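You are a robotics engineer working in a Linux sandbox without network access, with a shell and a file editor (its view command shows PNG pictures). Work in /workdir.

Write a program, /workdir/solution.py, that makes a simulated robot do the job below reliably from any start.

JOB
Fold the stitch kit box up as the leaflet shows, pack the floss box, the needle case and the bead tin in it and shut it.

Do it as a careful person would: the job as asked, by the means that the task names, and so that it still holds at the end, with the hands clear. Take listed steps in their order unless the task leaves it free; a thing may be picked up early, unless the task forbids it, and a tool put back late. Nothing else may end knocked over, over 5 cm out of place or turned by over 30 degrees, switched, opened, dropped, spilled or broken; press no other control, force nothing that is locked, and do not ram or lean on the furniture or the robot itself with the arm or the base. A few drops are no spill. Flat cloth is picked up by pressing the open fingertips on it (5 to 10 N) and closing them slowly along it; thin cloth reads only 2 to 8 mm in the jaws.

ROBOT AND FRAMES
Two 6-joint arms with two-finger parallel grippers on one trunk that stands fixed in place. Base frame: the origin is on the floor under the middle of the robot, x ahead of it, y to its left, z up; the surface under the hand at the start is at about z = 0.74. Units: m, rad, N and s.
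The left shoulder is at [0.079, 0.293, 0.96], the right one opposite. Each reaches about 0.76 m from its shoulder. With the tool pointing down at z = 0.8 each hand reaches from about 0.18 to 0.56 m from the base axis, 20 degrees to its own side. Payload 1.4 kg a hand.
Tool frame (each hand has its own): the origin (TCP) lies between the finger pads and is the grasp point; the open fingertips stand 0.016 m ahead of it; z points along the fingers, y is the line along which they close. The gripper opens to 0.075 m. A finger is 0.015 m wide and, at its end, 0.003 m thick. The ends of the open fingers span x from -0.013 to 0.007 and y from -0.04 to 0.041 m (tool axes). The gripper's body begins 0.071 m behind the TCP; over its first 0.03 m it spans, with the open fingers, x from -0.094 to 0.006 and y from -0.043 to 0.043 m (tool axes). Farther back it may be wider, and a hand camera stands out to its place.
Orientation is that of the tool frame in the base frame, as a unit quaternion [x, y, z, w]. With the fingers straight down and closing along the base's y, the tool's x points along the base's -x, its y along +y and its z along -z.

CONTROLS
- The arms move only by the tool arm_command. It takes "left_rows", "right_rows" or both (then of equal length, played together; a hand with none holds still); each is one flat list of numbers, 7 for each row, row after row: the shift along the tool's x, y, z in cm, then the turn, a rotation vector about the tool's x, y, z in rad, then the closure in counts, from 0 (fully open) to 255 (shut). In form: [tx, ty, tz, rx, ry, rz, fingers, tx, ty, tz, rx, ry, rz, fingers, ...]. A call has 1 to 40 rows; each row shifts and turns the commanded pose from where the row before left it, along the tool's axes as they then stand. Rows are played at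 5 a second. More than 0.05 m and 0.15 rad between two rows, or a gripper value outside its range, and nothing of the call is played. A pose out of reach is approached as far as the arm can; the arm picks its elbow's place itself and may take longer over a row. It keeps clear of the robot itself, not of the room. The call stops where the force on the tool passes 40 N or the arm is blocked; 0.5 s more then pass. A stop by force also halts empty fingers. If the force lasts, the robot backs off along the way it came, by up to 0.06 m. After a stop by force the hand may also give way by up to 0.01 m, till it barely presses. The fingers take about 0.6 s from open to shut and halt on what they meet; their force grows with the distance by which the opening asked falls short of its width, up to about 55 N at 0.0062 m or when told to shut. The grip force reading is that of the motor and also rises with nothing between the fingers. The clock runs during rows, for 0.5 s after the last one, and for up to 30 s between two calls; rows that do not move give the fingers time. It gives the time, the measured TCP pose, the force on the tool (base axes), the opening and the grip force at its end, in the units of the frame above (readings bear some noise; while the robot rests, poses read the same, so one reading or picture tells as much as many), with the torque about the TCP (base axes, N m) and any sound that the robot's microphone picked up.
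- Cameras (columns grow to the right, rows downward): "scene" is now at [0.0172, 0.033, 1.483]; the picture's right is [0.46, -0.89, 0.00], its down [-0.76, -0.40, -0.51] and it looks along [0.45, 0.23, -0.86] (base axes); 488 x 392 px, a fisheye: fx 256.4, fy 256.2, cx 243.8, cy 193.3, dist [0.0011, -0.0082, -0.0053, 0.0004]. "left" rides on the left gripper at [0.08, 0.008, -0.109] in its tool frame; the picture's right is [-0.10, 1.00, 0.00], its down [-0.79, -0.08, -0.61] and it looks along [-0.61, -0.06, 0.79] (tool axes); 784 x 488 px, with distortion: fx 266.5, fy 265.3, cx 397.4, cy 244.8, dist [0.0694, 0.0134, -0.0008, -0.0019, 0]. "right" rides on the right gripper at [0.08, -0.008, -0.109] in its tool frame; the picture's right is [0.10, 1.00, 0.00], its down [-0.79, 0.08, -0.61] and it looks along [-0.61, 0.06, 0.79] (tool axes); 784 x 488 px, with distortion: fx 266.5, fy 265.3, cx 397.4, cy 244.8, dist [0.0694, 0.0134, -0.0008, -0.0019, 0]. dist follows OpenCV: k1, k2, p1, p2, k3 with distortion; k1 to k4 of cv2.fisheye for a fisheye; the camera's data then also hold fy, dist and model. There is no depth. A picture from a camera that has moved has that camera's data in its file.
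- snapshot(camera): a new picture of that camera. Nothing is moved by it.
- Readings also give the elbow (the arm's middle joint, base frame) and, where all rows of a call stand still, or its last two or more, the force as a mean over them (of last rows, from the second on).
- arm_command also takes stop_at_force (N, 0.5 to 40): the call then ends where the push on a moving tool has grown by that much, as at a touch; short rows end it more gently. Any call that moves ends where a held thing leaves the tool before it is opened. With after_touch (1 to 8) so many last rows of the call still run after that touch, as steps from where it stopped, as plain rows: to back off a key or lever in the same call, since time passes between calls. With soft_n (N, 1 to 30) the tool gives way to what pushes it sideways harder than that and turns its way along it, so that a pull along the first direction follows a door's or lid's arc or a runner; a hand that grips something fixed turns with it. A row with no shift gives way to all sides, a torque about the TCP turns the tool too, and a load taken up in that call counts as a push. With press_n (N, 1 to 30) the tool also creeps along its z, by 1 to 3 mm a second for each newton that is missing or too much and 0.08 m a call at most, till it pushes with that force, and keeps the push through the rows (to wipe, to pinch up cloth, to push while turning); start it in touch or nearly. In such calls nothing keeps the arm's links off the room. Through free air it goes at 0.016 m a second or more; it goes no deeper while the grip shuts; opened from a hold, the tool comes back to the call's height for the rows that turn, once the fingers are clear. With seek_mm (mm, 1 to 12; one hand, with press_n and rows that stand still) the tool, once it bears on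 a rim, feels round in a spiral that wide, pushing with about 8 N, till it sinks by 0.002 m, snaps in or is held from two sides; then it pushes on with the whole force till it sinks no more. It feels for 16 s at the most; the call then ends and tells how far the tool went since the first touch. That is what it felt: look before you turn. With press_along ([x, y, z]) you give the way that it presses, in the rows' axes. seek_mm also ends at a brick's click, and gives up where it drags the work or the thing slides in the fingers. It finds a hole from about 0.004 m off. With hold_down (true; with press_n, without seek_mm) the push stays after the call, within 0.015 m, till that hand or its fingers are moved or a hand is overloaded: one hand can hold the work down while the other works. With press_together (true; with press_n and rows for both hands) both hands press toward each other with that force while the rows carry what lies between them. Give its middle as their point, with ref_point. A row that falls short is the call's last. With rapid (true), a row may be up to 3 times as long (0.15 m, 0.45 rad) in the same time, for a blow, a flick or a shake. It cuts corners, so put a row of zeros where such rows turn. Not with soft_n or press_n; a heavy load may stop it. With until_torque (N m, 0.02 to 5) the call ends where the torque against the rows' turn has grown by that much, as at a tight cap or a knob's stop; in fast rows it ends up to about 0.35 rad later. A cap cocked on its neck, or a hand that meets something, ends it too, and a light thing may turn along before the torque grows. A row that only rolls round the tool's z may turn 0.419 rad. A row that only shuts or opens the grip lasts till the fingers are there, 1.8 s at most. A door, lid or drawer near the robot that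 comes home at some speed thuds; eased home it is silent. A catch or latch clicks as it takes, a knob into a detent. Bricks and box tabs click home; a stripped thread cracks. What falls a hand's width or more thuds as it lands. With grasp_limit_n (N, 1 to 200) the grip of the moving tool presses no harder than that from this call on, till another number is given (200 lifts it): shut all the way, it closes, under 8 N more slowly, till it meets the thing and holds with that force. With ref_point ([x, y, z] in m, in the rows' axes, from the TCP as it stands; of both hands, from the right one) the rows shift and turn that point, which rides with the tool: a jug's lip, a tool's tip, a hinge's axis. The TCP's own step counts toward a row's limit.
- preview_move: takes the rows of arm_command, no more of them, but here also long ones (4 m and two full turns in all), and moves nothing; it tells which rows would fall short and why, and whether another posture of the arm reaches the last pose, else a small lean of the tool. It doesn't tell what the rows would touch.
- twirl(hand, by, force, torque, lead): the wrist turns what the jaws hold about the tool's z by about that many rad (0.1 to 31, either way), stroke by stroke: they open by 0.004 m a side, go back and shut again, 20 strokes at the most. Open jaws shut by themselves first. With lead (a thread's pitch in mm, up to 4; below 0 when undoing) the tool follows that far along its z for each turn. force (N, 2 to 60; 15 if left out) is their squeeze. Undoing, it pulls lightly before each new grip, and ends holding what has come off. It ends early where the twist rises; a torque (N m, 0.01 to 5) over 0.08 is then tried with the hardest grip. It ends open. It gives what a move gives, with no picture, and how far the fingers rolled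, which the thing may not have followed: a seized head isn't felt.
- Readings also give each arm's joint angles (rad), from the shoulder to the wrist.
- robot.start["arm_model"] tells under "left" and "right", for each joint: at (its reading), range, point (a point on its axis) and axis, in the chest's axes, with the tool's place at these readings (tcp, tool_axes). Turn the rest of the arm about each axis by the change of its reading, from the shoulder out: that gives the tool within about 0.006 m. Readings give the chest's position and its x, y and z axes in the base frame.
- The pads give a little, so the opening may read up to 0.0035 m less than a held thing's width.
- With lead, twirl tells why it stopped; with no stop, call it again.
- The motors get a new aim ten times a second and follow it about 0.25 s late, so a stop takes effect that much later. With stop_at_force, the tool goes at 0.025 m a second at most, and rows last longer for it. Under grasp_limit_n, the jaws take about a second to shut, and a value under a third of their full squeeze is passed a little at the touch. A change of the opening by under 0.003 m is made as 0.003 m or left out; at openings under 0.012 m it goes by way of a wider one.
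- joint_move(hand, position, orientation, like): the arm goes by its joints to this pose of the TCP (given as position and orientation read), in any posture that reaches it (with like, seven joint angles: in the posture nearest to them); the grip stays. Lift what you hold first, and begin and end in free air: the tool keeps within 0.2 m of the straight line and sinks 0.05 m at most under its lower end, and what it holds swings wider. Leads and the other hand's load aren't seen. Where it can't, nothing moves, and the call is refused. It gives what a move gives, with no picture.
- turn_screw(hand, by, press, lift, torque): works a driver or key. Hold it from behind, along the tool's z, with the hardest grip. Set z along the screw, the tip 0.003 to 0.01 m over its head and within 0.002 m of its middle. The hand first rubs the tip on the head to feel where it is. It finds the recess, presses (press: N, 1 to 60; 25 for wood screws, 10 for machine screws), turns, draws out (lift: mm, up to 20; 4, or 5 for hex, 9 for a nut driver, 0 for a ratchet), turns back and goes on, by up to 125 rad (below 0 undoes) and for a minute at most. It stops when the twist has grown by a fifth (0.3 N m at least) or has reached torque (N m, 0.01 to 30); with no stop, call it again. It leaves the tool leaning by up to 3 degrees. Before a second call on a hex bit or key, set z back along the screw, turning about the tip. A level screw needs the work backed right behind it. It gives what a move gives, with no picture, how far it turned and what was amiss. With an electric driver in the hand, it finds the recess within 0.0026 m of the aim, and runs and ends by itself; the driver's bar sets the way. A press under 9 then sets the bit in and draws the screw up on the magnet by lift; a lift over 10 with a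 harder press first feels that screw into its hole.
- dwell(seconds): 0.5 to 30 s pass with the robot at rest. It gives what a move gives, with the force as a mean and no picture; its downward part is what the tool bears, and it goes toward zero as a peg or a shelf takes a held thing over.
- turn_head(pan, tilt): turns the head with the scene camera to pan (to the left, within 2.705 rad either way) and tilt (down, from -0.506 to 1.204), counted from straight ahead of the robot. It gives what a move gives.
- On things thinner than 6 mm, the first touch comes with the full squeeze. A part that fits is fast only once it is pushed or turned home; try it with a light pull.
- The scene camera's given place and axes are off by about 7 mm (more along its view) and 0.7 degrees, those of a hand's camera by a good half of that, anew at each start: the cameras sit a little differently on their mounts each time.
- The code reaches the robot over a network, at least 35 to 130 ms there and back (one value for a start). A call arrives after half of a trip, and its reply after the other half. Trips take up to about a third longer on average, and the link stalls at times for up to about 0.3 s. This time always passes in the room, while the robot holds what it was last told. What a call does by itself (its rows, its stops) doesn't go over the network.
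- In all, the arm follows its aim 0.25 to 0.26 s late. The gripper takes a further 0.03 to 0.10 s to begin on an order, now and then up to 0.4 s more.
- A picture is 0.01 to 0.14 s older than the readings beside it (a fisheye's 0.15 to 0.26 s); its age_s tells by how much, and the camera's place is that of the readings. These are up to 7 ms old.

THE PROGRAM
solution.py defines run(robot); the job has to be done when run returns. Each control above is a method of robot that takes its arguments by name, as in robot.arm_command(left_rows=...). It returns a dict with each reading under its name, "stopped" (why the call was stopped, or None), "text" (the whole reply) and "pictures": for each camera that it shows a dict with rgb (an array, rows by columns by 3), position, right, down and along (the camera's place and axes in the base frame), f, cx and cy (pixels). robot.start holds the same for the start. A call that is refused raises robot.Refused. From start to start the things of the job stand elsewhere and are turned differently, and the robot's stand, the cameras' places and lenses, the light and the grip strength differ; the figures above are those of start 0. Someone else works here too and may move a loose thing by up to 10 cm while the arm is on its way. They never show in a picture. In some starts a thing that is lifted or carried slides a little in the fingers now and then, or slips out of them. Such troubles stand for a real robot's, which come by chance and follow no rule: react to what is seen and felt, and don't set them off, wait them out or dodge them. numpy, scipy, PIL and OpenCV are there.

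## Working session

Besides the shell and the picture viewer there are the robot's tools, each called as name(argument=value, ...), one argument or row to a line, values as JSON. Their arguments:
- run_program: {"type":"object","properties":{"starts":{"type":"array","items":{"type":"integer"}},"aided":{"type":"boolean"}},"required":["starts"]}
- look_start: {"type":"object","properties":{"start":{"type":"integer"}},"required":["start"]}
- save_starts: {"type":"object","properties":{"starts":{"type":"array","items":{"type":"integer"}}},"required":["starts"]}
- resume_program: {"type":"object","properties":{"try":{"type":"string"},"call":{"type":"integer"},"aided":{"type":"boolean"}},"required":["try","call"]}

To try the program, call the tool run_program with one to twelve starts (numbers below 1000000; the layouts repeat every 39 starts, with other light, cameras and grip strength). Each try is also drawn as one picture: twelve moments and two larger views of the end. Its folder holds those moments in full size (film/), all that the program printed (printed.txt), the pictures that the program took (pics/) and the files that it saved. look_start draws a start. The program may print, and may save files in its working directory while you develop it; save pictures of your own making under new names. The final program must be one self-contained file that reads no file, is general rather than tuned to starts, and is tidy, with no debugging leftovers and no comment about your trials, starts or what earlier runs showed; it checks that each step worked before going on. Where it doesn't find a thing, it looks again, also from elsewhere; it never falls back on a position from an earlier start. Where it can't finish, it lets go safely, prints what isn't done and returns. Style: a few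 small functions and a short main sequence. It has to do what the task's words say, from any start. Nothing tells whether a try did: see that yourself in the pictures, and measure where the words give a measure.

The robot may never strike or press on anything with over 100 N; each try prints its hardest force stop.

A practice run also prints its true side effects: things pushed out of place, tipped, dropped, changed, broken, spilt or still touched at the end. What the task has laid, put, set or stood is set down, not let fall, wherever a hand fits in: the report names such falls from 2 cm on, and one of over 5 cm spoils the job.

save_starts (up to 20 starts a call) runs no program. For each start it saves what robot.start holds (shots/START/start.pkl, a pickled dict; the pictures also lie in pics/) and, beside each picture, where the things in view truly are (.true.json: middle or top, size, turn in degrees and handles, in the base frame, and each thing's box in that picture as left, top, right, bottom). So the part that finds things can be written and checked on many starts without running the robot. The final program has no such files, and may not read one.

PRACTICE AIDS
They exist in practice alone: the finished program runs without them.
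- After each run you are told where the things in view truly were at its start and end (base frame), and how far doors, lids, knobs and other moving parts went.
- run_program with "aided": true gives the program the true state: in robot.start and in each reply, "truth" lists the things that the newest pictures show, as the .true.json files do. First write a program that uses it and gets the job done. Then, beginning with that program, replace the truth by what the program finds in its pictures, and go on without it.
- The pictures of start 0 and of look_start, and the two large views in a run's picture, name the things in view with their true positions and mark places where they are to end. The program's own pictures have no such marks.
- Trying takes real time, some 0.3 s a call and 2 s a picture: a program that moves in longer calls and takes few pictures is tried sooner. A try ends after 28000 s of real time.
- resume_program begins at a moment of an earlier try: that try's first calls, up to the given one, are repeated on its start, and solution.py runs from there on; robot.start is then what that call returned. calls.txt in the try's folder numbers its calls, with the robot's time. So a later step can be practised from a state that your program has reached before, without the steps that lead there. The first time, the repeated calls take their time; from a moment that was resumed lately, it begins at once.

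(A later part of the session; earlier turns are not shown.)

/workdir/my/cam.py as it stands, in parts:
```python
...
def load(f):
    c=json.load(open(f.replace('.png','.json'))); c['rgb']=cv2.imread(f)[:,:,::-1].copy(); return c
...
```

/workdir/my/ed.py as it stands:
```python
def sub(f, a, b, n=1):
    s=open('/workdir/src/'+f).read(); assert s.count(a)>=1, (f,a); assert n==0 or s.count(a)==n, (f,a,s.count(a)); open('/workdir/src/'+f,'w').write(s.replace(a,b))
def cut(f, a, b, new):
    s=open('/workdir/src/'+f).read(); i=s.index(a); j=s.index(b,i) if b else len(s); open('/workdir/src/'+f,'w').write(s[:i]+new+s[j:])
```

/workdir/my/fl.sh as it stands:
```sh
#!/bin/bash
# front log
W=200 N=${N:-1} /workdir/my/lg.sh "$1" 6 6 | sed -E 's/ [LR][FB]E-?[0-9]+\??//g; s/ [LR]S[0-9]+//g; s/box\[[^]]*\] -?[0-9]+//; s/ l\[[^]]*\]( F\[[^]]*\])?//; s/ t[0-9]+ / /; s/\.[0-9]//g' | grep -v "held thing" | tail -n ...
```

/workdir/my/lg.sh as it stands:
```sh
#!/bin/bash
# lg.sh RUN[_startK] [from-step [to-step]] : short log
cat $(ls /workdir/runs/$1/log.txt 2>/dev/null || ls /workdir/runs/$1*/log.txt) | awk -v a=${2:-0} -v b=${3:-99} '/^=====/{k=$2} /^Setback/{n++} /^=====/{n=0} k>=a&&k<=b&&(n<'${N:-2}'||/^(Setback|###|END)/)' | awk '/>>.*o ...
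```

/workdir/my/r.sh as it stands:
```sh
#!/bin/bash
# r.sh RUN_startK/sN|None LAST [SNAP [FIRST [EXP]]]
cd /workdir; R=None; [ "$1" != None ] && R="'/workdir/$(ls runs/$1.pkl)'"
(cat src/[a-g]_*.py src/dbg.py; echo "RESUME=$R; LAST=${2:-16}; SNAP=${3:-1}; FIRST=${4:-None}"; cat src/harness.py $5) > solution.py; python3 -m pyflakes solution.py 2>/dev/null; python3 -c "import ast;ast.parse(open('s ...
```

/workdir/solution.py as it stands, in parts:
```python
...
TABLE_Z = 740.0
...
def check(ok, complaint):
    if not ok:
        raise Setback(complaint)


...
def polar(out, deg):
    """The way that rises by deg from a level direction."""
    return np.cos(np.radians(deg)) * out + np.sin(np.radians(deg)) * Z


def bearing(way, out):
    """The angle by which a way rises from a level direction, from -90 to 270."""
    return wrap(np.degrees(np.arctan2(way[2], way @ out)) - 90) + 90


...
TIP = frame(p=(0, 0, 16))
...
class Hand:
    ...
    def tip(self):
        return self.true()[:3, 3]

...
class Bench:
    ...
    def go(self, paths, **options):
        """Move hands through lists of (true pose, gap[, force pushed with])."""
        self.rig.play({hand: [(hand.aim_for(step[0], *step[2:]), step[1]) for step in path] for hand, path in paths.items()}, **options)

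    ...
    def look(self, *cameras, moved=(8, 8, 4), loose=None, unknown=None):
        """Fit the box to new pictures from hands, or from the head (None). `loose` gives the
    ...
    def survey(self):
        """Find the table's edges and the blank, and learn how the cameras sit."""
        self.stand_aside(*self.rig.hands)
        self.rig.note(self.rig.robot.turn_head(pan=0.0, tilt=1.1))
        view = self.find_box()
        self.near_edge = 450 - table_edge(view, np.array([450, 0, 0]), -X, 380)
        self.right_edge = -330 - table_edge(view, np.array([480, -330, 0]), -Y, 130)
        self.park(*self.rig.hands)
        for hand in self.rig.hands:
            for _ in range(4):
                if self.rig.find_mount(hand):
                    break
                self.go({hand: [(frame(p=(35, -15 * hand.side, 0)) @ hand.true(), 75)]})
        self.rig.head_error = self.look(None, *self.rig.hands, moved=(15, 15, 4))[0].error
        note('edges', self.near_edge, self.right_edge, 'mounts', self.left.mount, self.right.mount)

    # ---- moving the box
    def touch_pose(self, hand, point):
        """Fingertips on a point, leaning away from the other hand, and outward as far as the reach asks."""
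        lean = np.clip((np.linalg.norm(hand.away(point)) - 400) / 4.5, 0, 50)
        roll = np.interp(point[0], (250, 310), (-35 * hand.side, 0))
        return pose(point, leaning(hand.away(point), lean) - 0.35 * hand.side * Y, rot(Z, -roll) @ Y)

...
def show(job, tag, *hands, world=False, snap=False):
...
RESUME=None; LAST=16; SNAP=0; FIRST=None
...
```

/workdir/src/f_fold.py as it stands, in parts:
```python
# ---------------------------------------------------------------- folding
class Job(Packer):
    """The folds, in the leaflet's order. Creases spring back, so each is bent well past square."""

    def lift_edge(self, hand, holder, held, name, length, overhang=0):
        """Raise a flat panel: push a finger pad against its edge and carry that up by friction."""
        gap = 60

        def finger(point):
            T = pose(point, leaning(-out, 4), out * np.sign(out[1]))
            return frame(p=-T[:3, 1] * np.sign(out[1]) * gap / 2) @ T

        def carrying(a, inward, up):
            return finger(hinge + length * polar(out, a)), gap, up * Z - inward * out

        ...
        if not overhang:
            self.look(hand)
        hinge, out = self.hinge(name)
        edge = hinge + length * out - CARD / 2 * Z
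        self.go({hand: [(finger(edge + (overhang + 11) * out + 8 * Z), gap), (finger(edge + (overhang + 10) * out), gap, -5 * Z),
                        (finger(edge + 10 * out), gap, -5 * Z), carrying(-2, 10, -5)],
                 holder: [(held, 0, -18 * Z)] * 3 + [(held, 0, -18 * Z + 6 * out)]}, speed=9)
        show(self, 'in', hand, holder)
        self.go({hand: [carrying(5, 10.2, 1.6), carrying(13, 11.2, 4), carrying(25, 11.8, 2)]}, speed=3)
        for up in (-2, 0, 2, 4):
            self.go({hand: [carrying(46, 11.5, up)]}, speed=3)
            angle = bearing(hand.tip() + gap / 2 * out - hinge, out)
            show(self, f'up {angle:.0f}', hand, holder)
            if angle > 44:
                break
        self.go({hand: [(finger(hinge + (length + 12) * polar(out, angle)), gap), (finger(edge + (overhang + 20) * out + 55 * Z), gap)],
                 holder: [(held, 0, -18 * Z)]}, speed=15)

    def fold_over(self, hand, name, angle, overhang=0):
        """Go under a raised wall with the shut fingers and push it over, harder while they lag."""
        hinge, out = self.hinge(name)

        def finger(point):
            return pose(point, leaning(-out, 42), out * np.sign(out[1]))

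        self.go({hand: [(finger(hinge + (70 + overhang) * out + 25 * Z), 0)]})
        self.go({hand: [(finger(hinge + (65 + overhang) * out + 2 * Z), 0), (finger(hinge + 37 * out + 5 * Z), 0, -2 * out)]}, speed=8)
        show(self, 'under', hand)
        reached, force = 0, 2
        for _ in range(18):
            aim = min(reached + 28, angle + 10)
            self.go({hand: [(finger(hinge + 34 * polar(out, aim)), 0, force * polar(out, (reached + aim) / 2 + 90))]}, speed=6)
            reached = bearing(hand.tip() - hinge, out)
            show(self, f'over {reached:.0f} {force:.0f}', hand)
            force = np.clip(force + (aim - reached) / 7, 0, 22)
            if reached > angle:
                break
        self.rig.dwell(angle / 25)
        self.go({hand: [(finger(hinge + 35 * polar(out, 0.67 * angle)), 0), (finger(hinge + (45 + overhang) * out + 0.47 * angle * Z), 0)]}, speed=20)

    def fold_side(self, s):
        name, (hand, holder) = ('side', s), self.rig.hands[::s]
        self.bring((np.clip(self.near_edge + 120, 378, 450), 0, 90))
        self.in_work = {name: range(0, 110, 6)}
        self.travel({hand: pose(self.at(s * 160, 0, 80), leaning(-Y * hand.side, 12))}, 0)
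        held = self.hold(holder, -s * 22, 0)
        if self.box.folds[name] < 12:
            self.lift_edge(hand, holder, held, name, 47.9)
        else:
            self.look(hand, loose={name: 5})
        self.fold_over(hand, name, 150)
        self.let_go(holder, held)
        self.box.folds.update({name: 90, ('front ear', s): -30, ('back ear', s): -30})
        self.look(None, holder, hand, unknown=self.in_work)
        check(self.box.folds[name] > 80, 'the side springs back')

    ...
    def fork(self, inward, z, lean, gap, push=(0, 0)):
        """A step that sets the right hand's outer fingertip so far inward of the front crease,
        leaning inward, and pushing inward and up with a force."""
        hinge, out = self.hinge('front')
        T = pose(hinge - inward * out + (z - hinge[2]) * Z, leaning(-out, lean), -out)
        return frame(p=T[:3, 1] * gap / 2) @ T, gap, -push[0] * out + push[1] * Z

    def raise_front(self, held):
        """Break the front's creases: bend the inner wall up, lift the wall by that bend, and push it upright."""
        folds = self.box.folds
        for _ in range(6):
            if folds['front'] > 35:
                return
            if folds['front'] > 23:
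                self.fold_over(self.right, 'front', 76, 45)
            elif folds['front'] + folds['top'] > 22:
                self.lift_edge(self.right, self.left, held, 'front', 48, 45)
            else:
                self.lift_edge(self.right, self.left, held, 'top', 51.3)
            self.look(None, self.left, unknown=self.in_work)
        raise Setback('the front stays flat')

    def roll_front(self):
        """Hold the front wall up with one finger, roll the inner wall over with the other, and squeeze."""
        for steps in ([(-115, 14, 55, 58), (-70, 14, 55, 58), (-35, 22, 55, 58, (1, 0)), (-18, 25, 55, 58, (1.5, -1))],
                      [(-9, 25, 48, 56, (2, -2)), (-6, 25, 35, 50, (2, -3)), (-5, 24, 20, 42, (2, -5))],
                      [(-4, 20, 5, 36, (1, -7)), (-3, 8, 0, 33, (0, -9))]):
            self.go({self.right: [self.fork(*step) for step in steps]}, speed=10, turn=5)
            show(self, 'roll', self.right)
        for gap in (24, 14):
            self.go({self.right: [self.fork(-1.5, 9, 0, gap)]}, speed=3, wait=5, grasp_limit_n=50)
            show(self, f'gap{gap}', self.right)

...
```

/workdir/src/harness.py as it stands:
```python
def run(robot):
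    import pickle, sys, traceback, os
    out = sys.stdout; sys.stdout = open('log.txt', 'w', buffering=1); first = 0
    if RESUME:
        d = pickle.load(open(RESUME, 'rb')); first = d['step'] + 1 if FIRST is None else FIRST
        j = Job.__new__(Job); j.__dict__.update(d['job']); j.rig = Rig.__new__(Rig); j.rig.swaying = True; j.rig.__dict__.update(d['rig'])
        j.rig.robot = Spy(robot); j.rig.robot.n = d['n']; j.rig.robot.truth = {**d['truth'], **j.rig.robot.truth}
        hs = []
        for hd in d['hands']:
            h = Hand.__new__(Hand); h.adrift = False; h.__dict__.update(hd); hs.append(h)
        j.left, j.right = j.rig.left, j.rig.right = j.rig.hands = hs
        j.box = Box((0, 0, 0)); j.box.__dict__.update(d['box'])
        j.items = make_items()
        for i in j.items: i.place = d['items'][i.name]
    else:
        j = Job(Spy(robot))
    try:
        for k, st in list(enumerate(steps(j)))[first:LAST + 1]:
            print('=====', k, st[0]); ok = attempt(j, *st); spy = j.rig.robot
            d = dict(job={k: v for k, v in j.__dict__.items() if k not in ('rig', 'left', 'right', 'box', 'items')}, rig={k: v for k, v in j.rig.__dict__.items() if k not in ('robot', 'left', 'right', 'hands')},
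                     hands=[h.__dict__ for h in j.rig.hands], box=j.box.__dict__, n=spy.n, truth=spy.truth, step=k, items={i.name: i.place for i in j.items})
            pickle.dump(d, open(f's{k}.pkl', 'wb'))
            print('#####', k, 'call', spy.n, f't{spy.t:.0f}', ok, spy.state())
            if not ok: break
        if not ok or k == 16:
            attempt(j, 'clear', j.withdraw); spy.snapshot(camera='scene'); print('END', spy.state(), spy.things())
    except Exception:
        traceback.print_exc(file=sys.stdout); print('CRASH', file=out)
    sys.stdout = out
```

```bash
cd /workdir; cat my/ed.py; cp -r src my/src_066; cat > /tmp/e.py <<'EOF'
exec(open('/workdir/my/ed.py').read())
F='f_fold.py'
sub(F, '''class Job(Packer):''', '''# How a finger pad carries an edge up: its bearing from the crease, and its push inward and up.
LIFT_WALL = [(5, 10.2, 1.6), (13, 11.2, 4), (25, 11.8, 2)], [(46, 11.5, up) for up in (-2, 0, 2, 4)]
LIFT_STRIP = [(5, 10.2, 1.6), (13, 10.6, 1.65)], [(25, 10.8, up) for up in (-0.6, 0.7, 2)]


class Job(Packer):''')
sub(F, "name, length, overhang=0):", "name, length, lift, overhang=0):")
cut(F, "        self.go({hand: [carrying(5, 10.2, 1.6)", "    def fold_over", '''        self.go({hand: [carrying(*step) for step in lift[0]]}, speed=3)
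        for step in lift[1]:
            self.go({hand: [carrying(*step)]}, speed=3)
            angle = bearing(hand.tip() + gap / 2 * out - hinge, out)
            show(self, f'up {angle:.0f}', hand, holder)
            if angle > step[0] - 2:
                break
        clear = edge + (overhang + 20) * out + (overhang + 62) * Z
        self.go({hand: [(finger(hinge + (length + 12) * polar(out, angle)), gap), (finger(clear), gap), (finger(clear + 25 * out), 0)],
                 holder: [(held, 0, -18 * Z)]}, speed=15)

''')
sub(F, "name, 47.9)", "name, 47.9, LIFT_WALL)")
cut(F, "        for _ in range(6):\n            if folds['front'] > 35", "    def roll_front", '''        for _ in range(4):
            if folds['front'] > 30:
                return
            if folds['front'] + folds['top'] < 20:
                self.lift_edge(self.right, self.left, held, 'front', 99.3, LIFT_STRIP)
            elif folds['front'] < 15:
                self.lift_edge(self.right, self.left, held, 'front', 48, LIFT_WALL, 45)
            self.fold_over(self.right, 'front', 76, 45)
            self.go({self.right: [self.fork(-115, 30, 50, 0), self.fork(-115, 110, 25, 0)]})
            self.look(None, self.left, self.right, unknown=self.in_work)
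        check(folds['front'] > 30, 'the front stays flat')

''')
sub(F, "for steps in ([(-115, 14, 55, 58), (-70", "for steps in ([(-135, 60, 55, 58), (-115, 14, 55, 58), (-70")
sub('harness.py', "    if RESUME:\n        d = pickle.load(open(RESUME, 'rb'));", '''    if RESUME:
        if RESUME == 'auto':
            import glob
            here = np.r_[robot.start['left_position'], robot.start['right_position']] * 1000
            def off(f):
                try: hs = pickle.load(open(f, 'rb'))['hands']
                except Exception: return 1e9
                return np.linalg.norm(np.concatenate([(h['read'] @ np.linalg.inv(TIP))[:3, 3] + TABLE_Z * Z for h in hs]) - here)
            f = min(sorted(f for f in glob.glob('/workdir/runs/*/s*.pkl') if f.split('/')[3] > '065'), key=lambda f: round(off(f), 2)); print('resumed', f, off(f))
        else: f = RESUME
        d = pickle.load(open(f, 'rb'));''')
EOF
python3 /tmp/e.py; sed -i 's|R=None; \[ "$1" != None \] \&\& R=.*|R=None; [ "$1" = auto ] \&\& R="'"'auto'"'"; [ "$1" != None -a "$1" != auto ] \&\& R="'"'"'/workdir/$(ls runs/$1.pkl)'"'"'"|' my/r.sh; cat my/r.sh; my/r.sh auto 6 0; grep -n "^RESUME" solution.py; grep "##### 5" runs/066*/log.txt | cut -c1-70
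```

```text
def sub(f, a, b, n=1):
    s=open('/workdir/src/'+f).read(); assert s.count(a)>=1, (f,a); assert n==0 or s.count(a)==n, (f,a,s.count(a)); open('/workdir/src/'+f,'w').write(s.replace(a,b))
def cut(f, a, b, new):
    s=open('/workdir/src/'+f).read(); i=s.index(a); j=s.index(b,i) if b else len(s); open('/workdir/src/'+f,'w').write(s[:i]+new+s[j:])
#!/bin/bash
# r.sh RUN_startK/sN|None LAST [SNAP [FIRST [EXP]]]
cd /workdir; R=None; [ "$1" = auto ] && R="'auto'"; [ "$1" != None -a "$1" != auto ] && R="'/workdir/$(ls runs/$1.pkl)'"
(cat src/[a-g]_*.py src/dbg.py; echo "RESUME=$R; LAST=${2:-16}; SNAP=${3:-1}; FIRST=${4:-None}"; cat src/harness.py $5) > solution.py; python3 -m pyflakes solution.py 2>/dev/null; python3 -c "import ast;ast.parse(open('solution.py').read())"
1492:RESUME='auto'; LAST=6; SNAP=0; FIRST=None
runs/066_start1/log.txt:##### 5 call 159 t302 True box[398.  59.   2.]
runs/066_start2/log.txt:##### 5 call 176 t355 True box[408.  56.   2.]
runs/066_start24/log.txt:##### 5 call 173 t333 True box[391.  59.   2.
runs/066_start25/log.txt:##### 5 call 166 t316 True box[402.  66.   2.
runs/066_start26/log.txt:##### 5 call 143 t275 True box[408.  67.   2.
runs/066_start3/log.txt:##### 5 call 158 t315 True box[394.  61.   2.]
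runs/066_start4/log.txt:##### 5 call 155 t306 True box[394.  64.   2.]
runs/066_start7/log.txt:##### 5 call 200 t374 True box[400.  65.   2.]
```

resume_program(
  try="066_start26",
  call=143,
  aided=true,
)

```text
start 26: the program ran to its end; ended at 380 s after 44 calls; force stops 0; side effects: none; picture: runs/067_start26/film.png
truly, at the start (base frame, m): stitch kit box middle [0.39, 0.034, 0.741], turned -1.0 degrees; floss box middle [0.516, -0.209, 0.75], turned 16.0 degrees; stitch kit box inside top [0.39, 0.035, 0.743], turned -1.0 degrees; needle case middle [0.39, -0.197, 0.748], turned -151.0 degrees; bead tin middle [0.41, -0.298, 0.749], turned -162.0 degrees; stitch kit box left side middle [0.28, 0.036, 0.741], turned to 0.0 degrees (shut 90.0, open 0.0); stitch kit box left front ear middle [0.278, -0.062, 0.741], turned to -0.0 degrees (shut 90.0, open 0.0); stitch kit box left back ear middle [0.282, 0.131, 0.741], turned to 0.0 degrees (shut 90.0, open 0.0); stitch kit box front wall middle [0.389, -0.062, 0.741], turned to -0.0 degrees (shut 90.0, open 0.0); stitch kit box back wall middle [0.392, 0.129, 0.741], turned to -0.0 degrees (shut 90.0, open 0.0); stitch kit box wall top middle [0.388, -0.09, 0.741], turned to -0.0 degrees (shut 90.0, open 0.0); stitch kit box inner wall middle [0.388, -0.117, 0.741], turned to 0.0 degrees (shut 90.0, open 0.0); stitch kit box left lid wing middle [0.294, 0.225, 0.741], turned to 0.0 degrees (shut 90.0, open 0.0); stitch kit box lid middle [0.394, 0.22, 0.741], turned to -0.0 degrees (shut 90.0, open 0.0); stitch kit box right side middle [0.501, 0.031, 0.741], turned to 0.0 degrees (shut 90.0, open 0.0); stitch kit box right front ear middle [0.499, -0.066, 0.741], turned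 to -0.0 degrees (shut 90.0, open 0.0)
truly, at the end (base frame, m): stitch kit box middle [0.407, 0.069, 0.742], turned 5.0 degrees; floss box middle [0.508, -0.372, 0.75], turned -8.0 degrees; stitch kit box inside top [0.407, 0.071, 0.743], turned 5.0 degrees; needle case middle [0.329, -0.382, 0.748], turned 164.0 degrees; stitch kit box wall top middle [0.413, 0.001, 0.79], turned to 86.4 degrees (shut 90.0, open 0.0); stitch kit box inner wall middle [0.412, 0.005, 0.766], turned to 92.7 degrees (shut 90.0, open 0.0); stitch kit box front wall middle [0.413, -0.002, 0.766], turned to 89.4 degrees (shut 90.0, open 0.0); stitch kit box left front ear middle [0.355, -0.004, 0.766], turned to 89.6 degrees (shut 90.0, open 0.0); stitch kit box right front ear middle [0.47, 0.006, 0.765], turned to 89.6 degrees (shut 90.0, open 0.0); stitch kit box left side middle [0.321, 0.062, 0.766], turned to 89.8 degrees (shut 90.0, open 0.0); stitch kit box right side middle [0.493, 0.076, 0.766], turned to 90.2 degrees (shut 90.0, open 0.0); stitch kit box left lid wing middle [0.292, 0.25, 0.742], turned to 0.0 degrees (shut 90.0, open 0.0); stitch kit box left back ear middle [0.307, 0.156, 0.765], turned to -12.8 degrees (shut 90.0, open 0.0); stitch kit box lid middle [0.392, 0.255, 0.742], turned to 0.2 degrees (shut 90.0, open 0.0); stitch kit box back wall middle [0.399, 0.165, 0.742], turned to -0.0 degrees (shut 90.0, open 0.0); stitch kit box lid flap middle [0.384, 0.341, 0.742], turned to -0.5 degrees (shut 90.0, open 0.0)
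truly, parts that move: stitch kit box left side turns from 90 (shut) to 0 (open) degrees: 0 at the start, 0 to 149 on the way, 89.8 at the end; stitch kit box left front ear turns from 90 (shut) to 0 (open) degrees: -0 at the start, -37.4 to 154.3 on the way, 89.6 at the end; stitch kit box left back ear turns from 90 (shut) to 0 (open) degrees: 0 at the start, -37.4 to 0.2 on the way, -12.8 at the end; stitch kit box front wall turns from 90 (shut) to 0 (open) degrees: -0 at the start, -0.1 to 90.5 on the way, 89.4 at the end; stitch kit box back wall turns from 90 (shut) to 0 (open) degrees: -0 at the start, -0.5 to 0.2 on the way, -0 at the end; stitch kit box wall top turns from 90 (shut) to 0 (open) degrees: -0 at the start, -0 to 97.6 on the way, 86.4 at the end; stitch kit box inner wall turns from 90 (shut) to 0 (open) degrees: 0 at the start, -1.5 to 109.4 on the way, 92.7 at the end; stitch kit box left lid wing turns from 90 (shut) to 0 (open) degrees: 0 at the start, 0 to 0 on the way, 0 at the end
```

resume_program(
  try="066_start4",
  call=155,
  aided=true,
)

```text
start 4: the program ran to its end; ended at 414 s after 45 calls; force stops 0; side effects: none; picture: runs/068_start4/film.png
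truly, at the start (base frame, m): stitch kit box middle [0.436, 0.048, 0.741], turned -1.0 degrees; floss box middle [0.277, -0.214, 0.75], turned 67.0 degrees; stitch kit box inside top [0.436, 0.05, 0.743], turned -1.0 degrees; needle case middle [0.373, -0.355, 0.748], turned 9.0 degrees; bead tin middle [0.365, -0.244, 0.749], turned 149.0 degrees; stitch kit box left side middle [0.325, 0.05, 0.741], turned to 0.0 degrees (shut 90.0, open 0.0); stitch kit box left front ear middle [0.323, -0.047, 0.741], turned to -0.0 degrees (shut 90.0, open 0.0); stitch kit box left back ear middle [0.327, 0.145, 0.741], turned to 0.0 degrees (shut 90.0, open 0.0); stitch kit box front wall middle [0.434, -0.047, 0.741], turned to -0.0 degrees (shut 90.0, open 0.0); stitch kit box wall top middle [0.433, -0.075, 0.741], turned to -0.0 degrees (shut 90.0, open 0.0); stitch kit box inner wall middle [0.433, -0.102, 0.741], turned to 0.0 degrees (shut 90.0, open 0.0); stitch kit box back wall middle [0.437, 0.144, 0.741], turned to -0.0 degrees (shut 90.0, open 0.0); stitch kit box left lid wing middle [0.339, 0.239, 0.741], turned to 0.0 degrees (shut 90.0, open 0.0); stitch kit box right side middle [0.546, 0.046, 0.741], turned to 0.0 degrees (shut 90.0, open 0.0); stitch kit box lid middle [0.439, 0.235, 0.741], turned to -0.0 degrees (shut 90.0, open 0.0); stitch kit box right front ear middle [0.544, -0.051, 0.741], turned to -0.0 degrees (shut 90.0, open 0.0)
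truly, at the end (base frame, m): stitch kit box middle [0.395, 0.062, 0.742], turned 1.0 degrees; floss box middle [0.333, -0.469, 0.75], turned -31.0 degrees; stitch kit box inside top [0.395, 0.064, 0.743], turned 1.0 degrees; stitch kit box wall top middle [0.396, -0.006, 0.79], turned to 87.0 degrees (shut 90.0, open 0.0); stitch kit box inner wall middle [0.396, -0.002, 0.766], turned to 92.1 degrees (shut 90.0, open 0.0); stitch kit box front wall middle [0.396, -0.01, 0.766], turned to 89.4 degrees (shut 90.0, open 0.0); stitch kit box left front ear middle [0.339, -0.007, 0.765], turned to 89.6 degrees (shut 90.0, open 0.0); stitch kit box right front ear middle [0.454, -0.006, 0.766], turned to 89.6 degrees (shut 90.0, open 0.0); stitch kit box left side middle [0.309, 0.061, 0.766], turned to 90.2 degrees (shut 90.0, open 0.0); stitch kit box right side middle [0.482, 0.063, 0.766], turned to 89.0 degrees (shut 90.0, open 0.0); stitch kit box left lid wing middle [0.293, 0.25, 0.742], turned to 0.1 degrees (shut 90.0, open 0.0); stitch kit box lid middle [0.393, 0.248, 0.741], turned to 0.1 degrees (shut 90.0, open 0.0); stitch kit box left back ear middle [0.294, 0.153, 0.766], turned to -29.5 degrees (shut 90.0, open 0.0); stitch kit box lid flap middle [0.392, 0.334, 0.741], turned to -0.0 degrees (shut 90.0, open 0.0); stitch kit box back wall middle [0.394, 0.158, 0.742], turned to -0.1 degrees (shut 90.0, open 0.0); stitch kit box right back ear middle [0.486, 0.158, 0.765], turned to -11.4 degrees (shut 90.0, open 0.0)
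truly, parts that move: stitch kit box left side turns from 90 (shut) to 0 (open) degrees: 0 at the start, 0 to 160 on the way, 90.2 at the end; stitch kit box left front ear turns from 90 (shut) to 0 (open) degrees: -0 at the start, -75.9 to 153.3 on the way, 89.6 at the end; stitch kit box left back ear turns from 90 (shut) to 0 (open) degrees: 0 at the start, -75.9 to 0.1 on the way, -29.5 at the end; stitch kit box front wall turns from 90 (shut) to 0 (open) degrees: -0 at the start, -0.1 to 90.6 on the way, 89.4 at the end; stitch kit box wall top turns from 90 (shut) to 0 (open) degrees: -0 at the start, -0 to 97.4 on the way, 87 at the end; stitch kit box inner wall turns from 90 (shut) to 0 (open) degrees: 0 at the start, -0.6 to 108.3 on the way, 92.1 at the end; stitch kit box back wall turns from 90 (shut) to 0 (open) degrees: -0 at the start, -0.2 to 0.2 on the way, -0.1 at the end; stitch kit box left lid wing turns from 90 (shut) to 0 (open) degrees: 0 at the start, 0 to 0.1 on the way, 0.1 at the end
```

resume_program(
  try="066_start1",
  call=159,
  aided=true,
)

```text
start 1: the program ran to its end; ended at 581 s after 125 calls; force stops 0; side effects: none; picture: runs/069_start1/film.png
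truly, at the start (base frame, m): stitch kit box middle [0.372, 0.085, 0.741], turned -22.0 degrees; floss box middle [0.577, -0.222, 0.75], turned 142.0 degrees; stitch kit box inside top [0.372, 0.086, 0.743], turned -22.0 degrees; needle case middle [0.286, -0.151, 0.748], turned 163.0 degrees; bead tin middle [0.451, -0.123, 0.749], turned -140.0 degrees; stitch kit box left side middle [0.269, 0.127, 0.741], turned to 0.0 degrees (shut 90.0, open 0.0); stitch kit box front wall middle [0.335, -0.004, 0.741], turned to -0.0 degrees (shut 90.0, open 0.0); stitch kit box left front ear middle [0.232, 0.037, 0.741], turned to -0.0 degrees (shut 90.0, open 0.0); stitch kit box back wall middle [0.408, 0.173, 0.741], turned to -0.0 degrees (shut 90.0, open 0.0); stitch kit box wall top middle [0.325, -0.029, 0.741], turned to -0.0 degrees (shut 90.0, open 0.0); stitch kit box left back ear middle [0.306, 0.215, 0.741], turned to 0.0 degrees (shut 90.0, open 0.0); stitch kit box inner wall middle [0.314, -0.054, 0.741], turned to 0.0 degrees (shut 90.0, open 0.0); stitch kit box right side middle [0.474, 0.043, 0.741], turned to 0.0 degrees (shut 90.0, open 0.0); stitch kit box right front ear middle [0.437, -0.047, 0.741], turned to -0.0 degrees (shut 90.0, open 0.0); stitch kit box right back ear middle [0.51, 0.131, 0.741], turned to 0.0 degrees (shut 90.0, open 0.0); stitch kit box lid middle [0.443, 0.257, 0.741], turned to 0.0 degrees (shut 90.0, open 0.0)
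truly, at the end (base frame, m): stitch kit box middle [0.383, 0.057, 0.742], turned -1.0 degrees; floss box middle [0.504, -0.365, 0.75], turned 172.0 degrees; stitch kit box inside top [0.383, 0.059, 0.743], turned -1.0 degrees; needle case middle [0.321, -0.364, 0.748], turned 166.0 degrees; bead tin middle [0.329, -0.469, 0.749], turned 162.0 degrees; stitch kit box wall top middle [0.382, -0.011, 0.79], turned to 84.3 degrees (shut 90.0, open 0.0); stitch kit box inner wall middle [0.382, -0.008, 0.767], turned to 94.8 degrees (shut 90.0, open 0.0); stitch kit box front wall middle [0.382, -0.015, 0.766], turned to 89.4 degrees (shut 90.0, open 0.0); stitch kit box left front ear middle [0.325, -0.01, 0.765], turned to 89.6 degrees (shut 90.0, open 0.0); stitch kit box right front ear middle [0.44, -0.012, 0.766], turned to 89.6 degrees (shut 90.0, open 0.0); stitch kit box left side middle [0.297, 0.059, 0.766], turned to 90.1 degrees (shut 90.0, open 0.0); stitch kit box right side middle [0.47, 0.055, 0.766], turned to 88.9 degrees (shut 90.0, open 0.0); stitch kit box left lid wing middle [0.287, 0.248, 0.742], turned to 0.0 degrees (shut 90.0, open 0.0); stitch kit box lid middle [0.387, 0.243, 0.742], turned to 0.1 degrees (shut 90.0, open 0.0); stitch kit box left back ear middle [0.288, 0.152, 0.765], turned to -23.4 degrees (shut 90.0, open 0.0); stitch kit box lid flap middle [0.389, 0.329, 0.742], turned to -0.4 degrees (shut 90.0, open 0.0)
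truly, parts that move: stitch kit box left side turns from 90 (shut) to 0 (open) degrees: 0 at the start, 0 to 160.7 on the way, 90.1 at the end; stitch kit box front wall turns from 90 (shut) to 0 (open) degrees: -0 at the start, -0 to 100.5 on the way, 89.4 at the end; stitch kit box left front ear turns from 90 (shut) to 0 (open) degrees: -0 at the start, -75.5 to 153 on the way, 89.6 at the end; stitch kit box back wall turns from 90 (shut) to 0 (open) degrees: -0 at the start, -0.6 to 0.4 on the way, -0.6 at the end; stitch kit box wall top turns from 90 (shut) to 0 (open) degrees: -0 at the start, -0 to 96.3 on the way, 84.3 at the end; stitch kit box left back ear turns from 90 (shut) to 0 (open) degrees: 0 at the start, -78.3 to 0.2 on the way, -23.4 at the end; stitch kit box inner wall turns from 90 (shut) to 0 (open) degrees: 0 at the start, 0 to 109.2 on the way, 94.8 at the end; stitch kit box right side turns from 90 (shut) to 0 (open) degrees: 0 at the start, 0 to 140 on the way, 88.9 at the end
```

```bash
cd /workdir; for r in 067 068 069; do head -1 runs/$r*/log.txt; my/fl.sh $r 40; done
```

```text
resumed /workdir/runs/066_start26/s5.pkl 0.31622776601679525
151 look n139 [409 68 4] r[3 -1 -1 0 0 -1] | 
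152 in r[4 -134 2] F[-7 7 -4] w60 | 
154 up 37 r[3 -107 52] F[1 8 -6] w60 |  WT50 IW14
157 under r[2 -118 7] F[2 6 -2] |  FW8 WT48 IW8
158 over 13 2 r[2 -117 12 ] F[-1 6 1] |  FW13 WT46 IW7
159 over 36 4 r[3 -109 27] F[-4 5 3] |  FW34 WT28 IW2
160 over 83 5 r[3 -78 48] F[-6 3 0] |  FW78 WT23 IW1
167 look n604 [411 71 4] FW41 WT27 r[3 0 -2 0 1 -3] m04 |  FW42 WT23 IW1
168 roll r[4 -74 45 ] F[2 2 0] w58 |  FW90 WT28 IW1
169 roll r[5 -48 30] F[2 1 -4] w41 |  FW90 WT96 IW12
170 roll r[5 -52 1] F[0 0 -9] w33 |  FW90 WT97 IW51
171 gap24 r[4 -56 3] F[1 0 1] w26 |  FW88 WT96 IW62
173 gap14 r[5 -62 4] F[-4 -3 2] w13 |  FW89 WT70 IW105
174 hook r[4 -83 14] F[1 -13 3] w30 |  FW89 WT70 IW109
 >>175 heard: click, click
175 hook r[3 -82 1] F[-1 -11 -11] w30 |  FW89 WT81 IW99
176 hook r[4 -79 3] F[-3 -5 -5] w29 |  FW89 WT81 IW99
 note locked 922461 sprung 7871355 clicks 2
185 look n100 [410 71 4] r[3 0 -1 -1 0 -2] |  FW89 WT81 IW97
186 seated r[-0 -63 48] F[0 0 -22] w29 |  FW89 WT86 IW92
##### 6 call 187 True  FW89 WT86 IW92
resumed /workdir/runs/066_start4/s5.pkl 0.49999999999999145
163 look n111 [391 64 0] r[-1 -1 -2 -2 -1 1] | 
164 in r[-2 -135 3] F[2 12 -6] w60 | 
166 up 37 r[-2 -108 52] F[0 8 -6] w60 |  WT48 IW15
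169 under r[-4 -119 7 ] F[2 9 -2] |  FW7 WT50 IW7
170 over 11 2 r[-4 -117 10] F[0 8 1] |  FW11 WT48 IW7
171 over 29 4 r[-5 -112 24 ] F[0 9 0] |  FW28 WT33 IW4
172 over 79 6 r[-4 -80 44] F[1 3 1] |  FW79 WT25 IW2
179 look n558 [391 67 1] FW32 WT44 r[-1 -2 -7 -1 0 0] |  FW43 WT25 IW1
180 roll r[-5 -73 45 ] F[0 2 2] w58 |  FW90 WT34 IW3
181 roll r[-4 -51 31] F[3 2 -4] w42 |  FW90 WT91 IW11
182 roll r[-4 -57 -2] F[-2 -1 -7] w34 |  FW90 WT97 IW54
184 gap24 r[-4 -60 -0] F[-1 0 2] w25 |  FW88 WT90 IW71
186 gap14 r[-5 -65 5 ] F[0 0 2] w15 |  FW89 WT70 IW106
187 hook r[-3 -85 14] F[0 -14 4] w29 |  FW89 WT71 IW108
 >>188 heard: click, click
188 hook r[-4 -83 -2] F[2 -9 -10] w28 |  FW89 WT80 IW99
189 hook r[-4 -80 -0] F[-2 -5 -4] w28 |  FW89 WT80 IW99
 note locked 997768 sprung 887656 clicks 2
198 look n92 [390 65 0] r[0 0 -3 -1 0 0] |  FW89 WT80 IW98
199 seated r[-8 -62 46] F[-1 -2 -22] w31 |  FW89 WT87 IW92
##### 6 call 200 True  FW89 WT87 IW92
resumed /workdir/runs/066_start1/s5.pkl 0.2828427124746406
167 look n151 [400 61 1] r[4 -9 -5 -5 2 1] | 
168 in r[4 -132 3] F[4 12 -5] w60 | 
170 up 33 r[4 -117 50] F[-2 8 -1] w60 |  FW8 WT25 IW14
173 under r[5 -118 9] F[1 9 -4] |  FW10 WT46 IW9
174 over 12 2 r[6 -117 11] F[-2 9 1] |  FW12 WT46 IW8
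175 over 32 4 r[6 -111 25] F[-2 9 0] |  FW29 WT32 IW4
176 over 74 5 r[6 -84 41] F[0 5 2] |  FW73 WT22 IW1
177 over 88 3 r[5 -74 42] F[2 7 -4] |  FW90 WT22 IW1
184 look n565 [402 62 1] FW52 WT0 r[3 -5 -3 -4 2 0] m04 |  FW49 WT22 IW1
185 roll r[3 -83 43 ] F[5 8 -3] w58 |  FW91 WT32 IW1
186 roll r[8 -66 50 ] F[2 7 -13] w41 |  FW100 WT56 IW2
187 roll r[8 -61 48] F[4 6 -24] w34 |  FW100 WT61 IW1
188 gap24 r[9 -58 51] F[-2 2 -14] w25 |  FW99 WT62 IW1
189 gap14 r[9 -54 52] F[-1 0 -15] w14 |  FW98 WT63 IW1
190 hook r[-13 -181 29] F[-7 -6 2] w27 |  FW44 WT36 IW1
191 hook r[-15 -178 -2] F[1 3 -9] w26 |  FW6 WT80 IW9
192 hook r[-14 -140 -0] F[2 6 -4] w29 |  FW29 WT96 IW8
 note locked 707559 sprung 574802 clicks 0
201 look n8 [401 62 1] r[3 -3 -2 -3 1 0] m07 |  FW34 WT50 IW1
Setback (fold the front over the ears): the box is not seen where it was
Setback (fold the front over the ears): the box is not seen where it was
##### 6 call 284 True  FW89 WT84 IW94
```

```bash
cd /workdir; cat > /tmp/x.py <<'EOF'

_show = show
def show(job, tag, *hands, **k):
    if tag in ('roll',):
        for c in ('scene', 'right', 'left'): job.rig.robot.snapshot(camera=c)
    _show(job, tag, *hands)
    if tag == 'gap24': raise KeyboardInterrupt
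_run = run
def run(robot):
    try: _run(robot)
    except KeyboardInterrupt: pass
EOF
my/r.sh auto 6 0 None /tmp/x.py; cat my/pics.py; N=9 my/fl.sh 069 80 | tail -n +22
```

```text
import sys,glob,cv2,numpy as np
# pics.py RUN cols n1 n2 ... : program pictures by call number (scene ones are cropped)
def files(run):
    a=run.split(':'); d=glob.glob(f'/workdir/runs/{int(a[0]):03d}_start'+(a[1] if len(a)>1 else '*'))[0]
    calls=[int(l.split()[0]) for l in open(d+'/calls.txt') if 'snapshot' in l]
    fs=[f for f in sorted(glob.glob(d+'/pics/*.png')) if '/000_' not in f]
    return dict(zip(calls[::-1],fs[::-1]))
if __name__=='__main__':
    F=files(sys.argv[1]); cols=int(sys.argv[2]); W={1:784,2:700,3:500,4:380}[cols]; ims=[]
    for n in sys.argv[3:]:
        f=F[int(n)]; im=cv2.imread(f)
        im=im[110:280,110:382] if 'scene' in f else cv2.rotate(im,cv2.ROTATE_180)
        im=cv2.resize(im,(W,W*488//784),interpolation=cv2.INTER_CUBIC if 'scene' in f else cv2.INTER_AREA); cv2.putText(im,n+' '+f.split('_')[-1][:-4],(5,18),0,0.6,(0,255,255),2); ims.append(im)
    while len(ims)%cols: ims.append(ims[0]*0)
    cv2.imwrite('/workdir/my/a.png',np.vstack([np.hstack(ims[i:i+cols]) for i in range(0,len(ims),cols)]))
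209 look n615 [392 114 2] FW34 WT0 r[0 0 -2 -3 3 2] |  FW33? WT49? IW1?
213 look n26 [391 115 3] |  FW33 WT49 IW1
214 gripped w2 |  FW33 WT49 IW1
215 slid w2 |  FW33 WT49 IW1
219 look n368 [385 65 1] |  FW33 WT49 IW1
223 look n57 [384 65 1] |  FW33 WT49 IW1
225 roll r[4 -73 49] F[2 3 1] w58 |  FW90 WT52 IW1
226 roll r[7 -56 53] F[3 7 -13] w41 |  FW91 WT74 IW3
227 roll r[7 -51 50] F[2 5 -23] w32 |  FW91 WT80 IW4
228 gap24 r[7 -48 52] F[2 2 -15] w25 |  FW91 WT85 IW4
229 gap14 r[9 -47 52] F[-1 -1 -15] w16 |  FW90 WT86 IW4
230 hook r[-21 -178 28] F[0 0 -1] w29 |  FW36 WT53 IW1
231 hook r[-23 -175 0] F[1 2 -8] w29 |  FW5 WT87 IW5
232 hook r[-21 -146 1] F[2 5 -5] w29 |  FW21 WT94 IW6
 note locked 694705 sprung 5609235 clicks 0
241 look n9 [382 65 1] r[2 0 -2 -2 2 1] m07 |  FW30 WT53 IW1
Setback (fold the front over the ears): the box is not seen where it was
245 look n248 [380 116 1] share 03 |  FW30? WT53? IW1?
249 look n647 [380 117 1] FW32 WT0 r[0 1 1 -3 3 2] |  FW30? WT53? IW1?
253 look n70 [382 115 1] |  FW30 WT53 IW1
254 gripped w2 |  FW30 WT53 IW1
255 slid w2 |  FW30 WT53 IW1
259 look n403 [387 64 -0] |  FW30 WT53 IW1
263 look n63 [385 63 -0] |  FW30 WT53 IW1
265 roll r[2 -75 50] F[3 4 1] w58 |  FW87 WT56 IW1
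266 roll r[5 -46 47] F[2 3 -8] w41 |  FW90 WT92 IW9
267 roll r[4 -41 42] F[2 2 -20] w33 |  FW90 WT89 IW22
268 gap24 r[4 -46 10] F[0 -2 0] w25 |  FW88 WT93 IW67
270 gap14 r[3 -54 10] F[-1 -3 0] w14 |  FW89 WT69 IW108
271 hook r[2 -69 12] F[1 -14 5] w30 |  FW89 WT70 IW109
272 hook r[0 -68 4] F[1 -12 -10] w29 |  FW89 WT78 IW101
273 hook r[2 -65 7] F[1 -4 -6] w29 |  FW89 WT78 IW101
 note locked 808933 sprung 686644 clicks 0
282 look n95 [380 68 -1] r[5 -4 -4 -6 1 1] |  FW89 WT78 IW100
 >>283 heard: click, click
283 seated r[-6 -60 45] F[-1 -2 -21] w30 |  FW89 WT84 IW94
##### 6 call 284 True  FW89 WT84 IW94
```

resume_program(
  try="066_start1",
  call=159,
  aided=true,
)

```text
start 1: the program ran to its end; ended at 413 s after 61 calls; force stops 1, the hardest at 40 N; side effects: hw box is still touched; hw box front is still touched; hw box inner is still touched; picture: runs/070_start1/film.png
truly, at the start (base frame, m): stitch kit box middle [0.372, 0.085, 0.741], turned -22.0 degrees; floss box middle [0.577, -0.222, 0.75], turned 142.0 degrees; stitch kit box inside top [0.372, 0.086, 0.743], turned -22.0 degrees; needle case middle [0.286, -0.151, 0.748], turned 163.0 degrees; bead tin middle [0.451, -0.123, 0.749], turned -140.0 degrees; stitch kit box left side middle [0.269, 0.127, 0.741], turned to 0.0 degrees (shut 90.0, open 0.0); stitch kit box front wall middle [0.335, -0.004, 0.741], turned to -0.0 degrees (shut 90.0, open 0.0); stitch kit box left front ear middle [0.232, 0.037, 0.741], turned to -0.0 degrees (shut 90.0, open 0.0); stitch kit box back wall middle [0.408, 0.173, 0.741], turned to -0.0 degrees (shut 90.0, open 0.0); stitch kit box wall top middle [0.325, -0.029, 0.741], turned to -0.0 degrees (shut 90.0, open 0.0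); stitch kit box left back ear middle [0.306, 0.215, 0.741], turned to 0.0 degrees (shut 90.0, open 0.0); stitch kit box inner wall middle [0.314, -0.054, 0.741], turned to 0.0 degrees (shut 90.0, open 0.0); stitch kit box right side middle [0.474, 0.043, 0.741], turned to 0.0 degrees (shut 90.0, open 0.0); stitch kit box right front ear middle [0.437, -0.047, 0.741], turned to -0.0 degrees (shut 90.0, open 0.0); stitch kit box right back ear middle [0.51, 0.131, 0.741], turned to 0.0 degrees (shut 90.0, open 0.0); stitch kit box lid middle [0.443, 0.257, 0.741], turned to 0.0 degrees (shut 90.0, open 0.0)
truly, at the end (base frame, m): stitch kit box middle [0.397, 0.068, 0.741], turned 2.0 degrees; floss box middle [0.504, -0.365, 0.75], turned 172.0 degrees; stitch kit box inside top [0.397, 0.07, 0.743], turned 2.0 degrees; needle case middle [0.321, -0.364, 0.748], turned 166.0 degrees; bead tin middle [0.329, -0.469, 0.749], turned 162.0 degrees; stitch kit box inner wall middle [0.4, 0.012, 0.769], turned to 76.0 degrees (shut 90.0, open 0.0); stitch kit box front wall middle [0.401, -0.004, 0.766], turned to 88.1 degrees (shut 90.0, open 0.0); stitch kit box wall top middle [0.4, -0.001, 0.79], turned to 81.0 degrees (shut 90.0, open 0.0); stitch kit box back wall middle [0.393, 0.164, 0.742], turned to 0.2 degrees (shut 90.0, open 0.0); stitch kit box left front ear middle [0.343, -0.002, 0.765], turned to 89.5 degrees (shut 90.0, open 0.0); stitch kit box left side middle [0.311, 0.065, 0.766], turned to 90.1 degrees (shut 90.0, open 0.0); stitch kit box right side middle [0.485, 0.072, 0.766], turned to 88.5 degrees (shut 90.0, open 0.0); stitch kit box right back ear middle [0.481, 0.167, 0.765], turned to -0.8 degrees (shut 90.0, open 0.0); stitch kit box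 left back ear middle [0.297, 0.157, 0.765], turned to -23.1 degrees (shut 90.0, open 0.0); stitch kit box lid middle [0.39, 0.254, 0.742], turned to -0.1 degrees (shut 90.0, open 0.0); stitch kit box left lid wing middle [0.29, 0.253, 0.742], turned to 0.0 degrees (shut 90.0, open 0.0)
truly, parts that move: stitch kit box left side turns from 90 (shut) to 0 (open) degrees: 0 at the start, 0 to 90.1 on the way, 90.1 at the end; stitch kit box front wall turns from 90 (shut) to 0 (open) degrees: -0 at the start, -0.1 to 90.6 on the way, 88.1 at the end; stitch kit box left front ear turns from 90 (shut) to 0 (open) degrees: -0 at the start, -0 to 90.3 on the way, 89.5 at the end; stitch kit box back wall turns from 90 (shut) to 0 (open) degrees: -0 at the start, -0 to 2.5 on the way, 0.2 at the end; stitch kit box wall top turns from 90 (shut) to 0 (open) degrees: -0 at the start, -0 to 97.6 on the way, 81 at the end; stitch kit box left back ear turns from 90 (shut) to 0 (open) degrees: 0 at the start, -23.1 to 0 on the way, -23.1 at the end; stitch kit box inner wall turns from 90 (shut) to 0 (open) degrees: 0 at the start, -0.1 to 77.2 on the way, 76 at the end; stitch kit box right side turns from 90 (shut) to 0 (open) degrees: 0 at the start, 0 to 90.5 on the way, 88.5 at the end
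```

```bash
cd /workdir; my/fl.sh 070 40; ls runs/070*/pics | tail -24 | tr '\n' ' '
```

```text
167 look n151 [400 60 1] r[4 -9 -5 -5 2 1] | 
168 in r[4 -132 3] F[0 10 -6] w60 | 
170 up 32 r[4 -117 50] F[0 8 -2] w60 |  FW9 WT24 IW14
 >>173 stopped in row 12 (right hand): the force on the tool passed its limit at 40 N (the readings are from after the stop)
Setback (fold the front over the ears): stopped in row 12 (right hand): the force on the tool passed its limit at 40 N (the readings are from after the stop)
243_scene.json 243_scene.png 245_left.json 245_left.png 246_right.json 246_right.png 248_scene.json 248_scene.png 249_right.json 249_right.png 250_left.json 250_left.png 252_scene.json 252_scene.png 253_right.json 253_right.png 254_left.json 254_left.png 256_scene.json 256_scene.png 257_right.json 257_right.png 258_left.json 258_left.png 
```

```bash
cd /workdir; N=9 my/fl.sh 070 80 | tail -n +5; grep -n "^17[123] " runs/070*/calls.txt | cut -c1-300; grep snapshot runs/070*/calls.txt | tail -9 | cut -c1-50
```

```text
Setback (fold the front over the ears): stopped in row 12 (right hand): the force on the tool passed its limit at 40 N (the readings are from after the stop)
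177 look n364 [401 68 2] share 05 |  WT16 IW1
181 look n843 [400 69 2] FW4 WT5 r[3 0 -10 -2 3 2] |  WT16 IW1
185 look n99 [399 66 1] |  WT16 IW1
189 look n107 [398 74 1] r[2 -7 -8 -4 2 1] |  WT16 IW1
190 in r[-1 -129 -0] F[6 12 -5] w61 |  WT11 IW1
192 up 47 r[2 -82 52] F[3 5 1] w60 |  FW21 WT55 IW8
195 under r[2 -111 6] F[2 7 -2] |  FW18 WT44 IW5
196 over 15 2 r[2 -109 12] F[-4 5 2] |  FW25 WT39 IW4
197 over 41 4 r[2 -97 28] F[2 7 3] |  FW47 WT28 IW1
198 over 72 4 r[2 -77 37] F[6 5 1] |  FW82 WT28 IW1
199 over 80 4 r[2 -72 37] F[5 8 -2] |  FW90 WT28 IW1
206 look n548 [401 68 2] FW49 WT3 r[4 -2 -17 -3 3 1] |  FW49 WT28 IW1
210 roll r[2 -75 45] F[2 2 0] w58 |  FW88 WT33 IW1
214 roll r[5 -55 38] F[3 3 -6] w43 |  FW90 WT75 IW10
218 roll r[2 -51 -3] F[3 1 -4] w34 |  FW90 WT97 IW58
220 gap24 r[3 -50 8] F[-1 -1 0] w24 |  FW88 WT81 IW76
171:171 330.0 s arm_command
172:172 331.8 s arm_command
173:173 334.8 s arm_command
208 402.4 s snapshot
209 402.4 s snapshot
210 402.5 s snapshot
212 405.0 s snapshot
213 405.1 s snapshot
214 405.1 s snapshot
216 407.2 s snapshot
217 407.3 s snapshot
218 407.4 s snapshot
```

```bash
cd /workdir; python3 my/pics.py 70 2 209 210 213 214; python3 - <<'EOF'
import cv2,numpy as np
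a=cv2.imread('/workdir/my/a.png')
b=np.hstack([cv2.resize(cv2.imread(f'/workdir/runs/070_start1/fit{n}.jpg'),(700,435)) for n in (167,206)])
cv2.imwrite('/workdir/my/a.png',np.vstack([a,b]))
EOF
```

```text
(no output)
```

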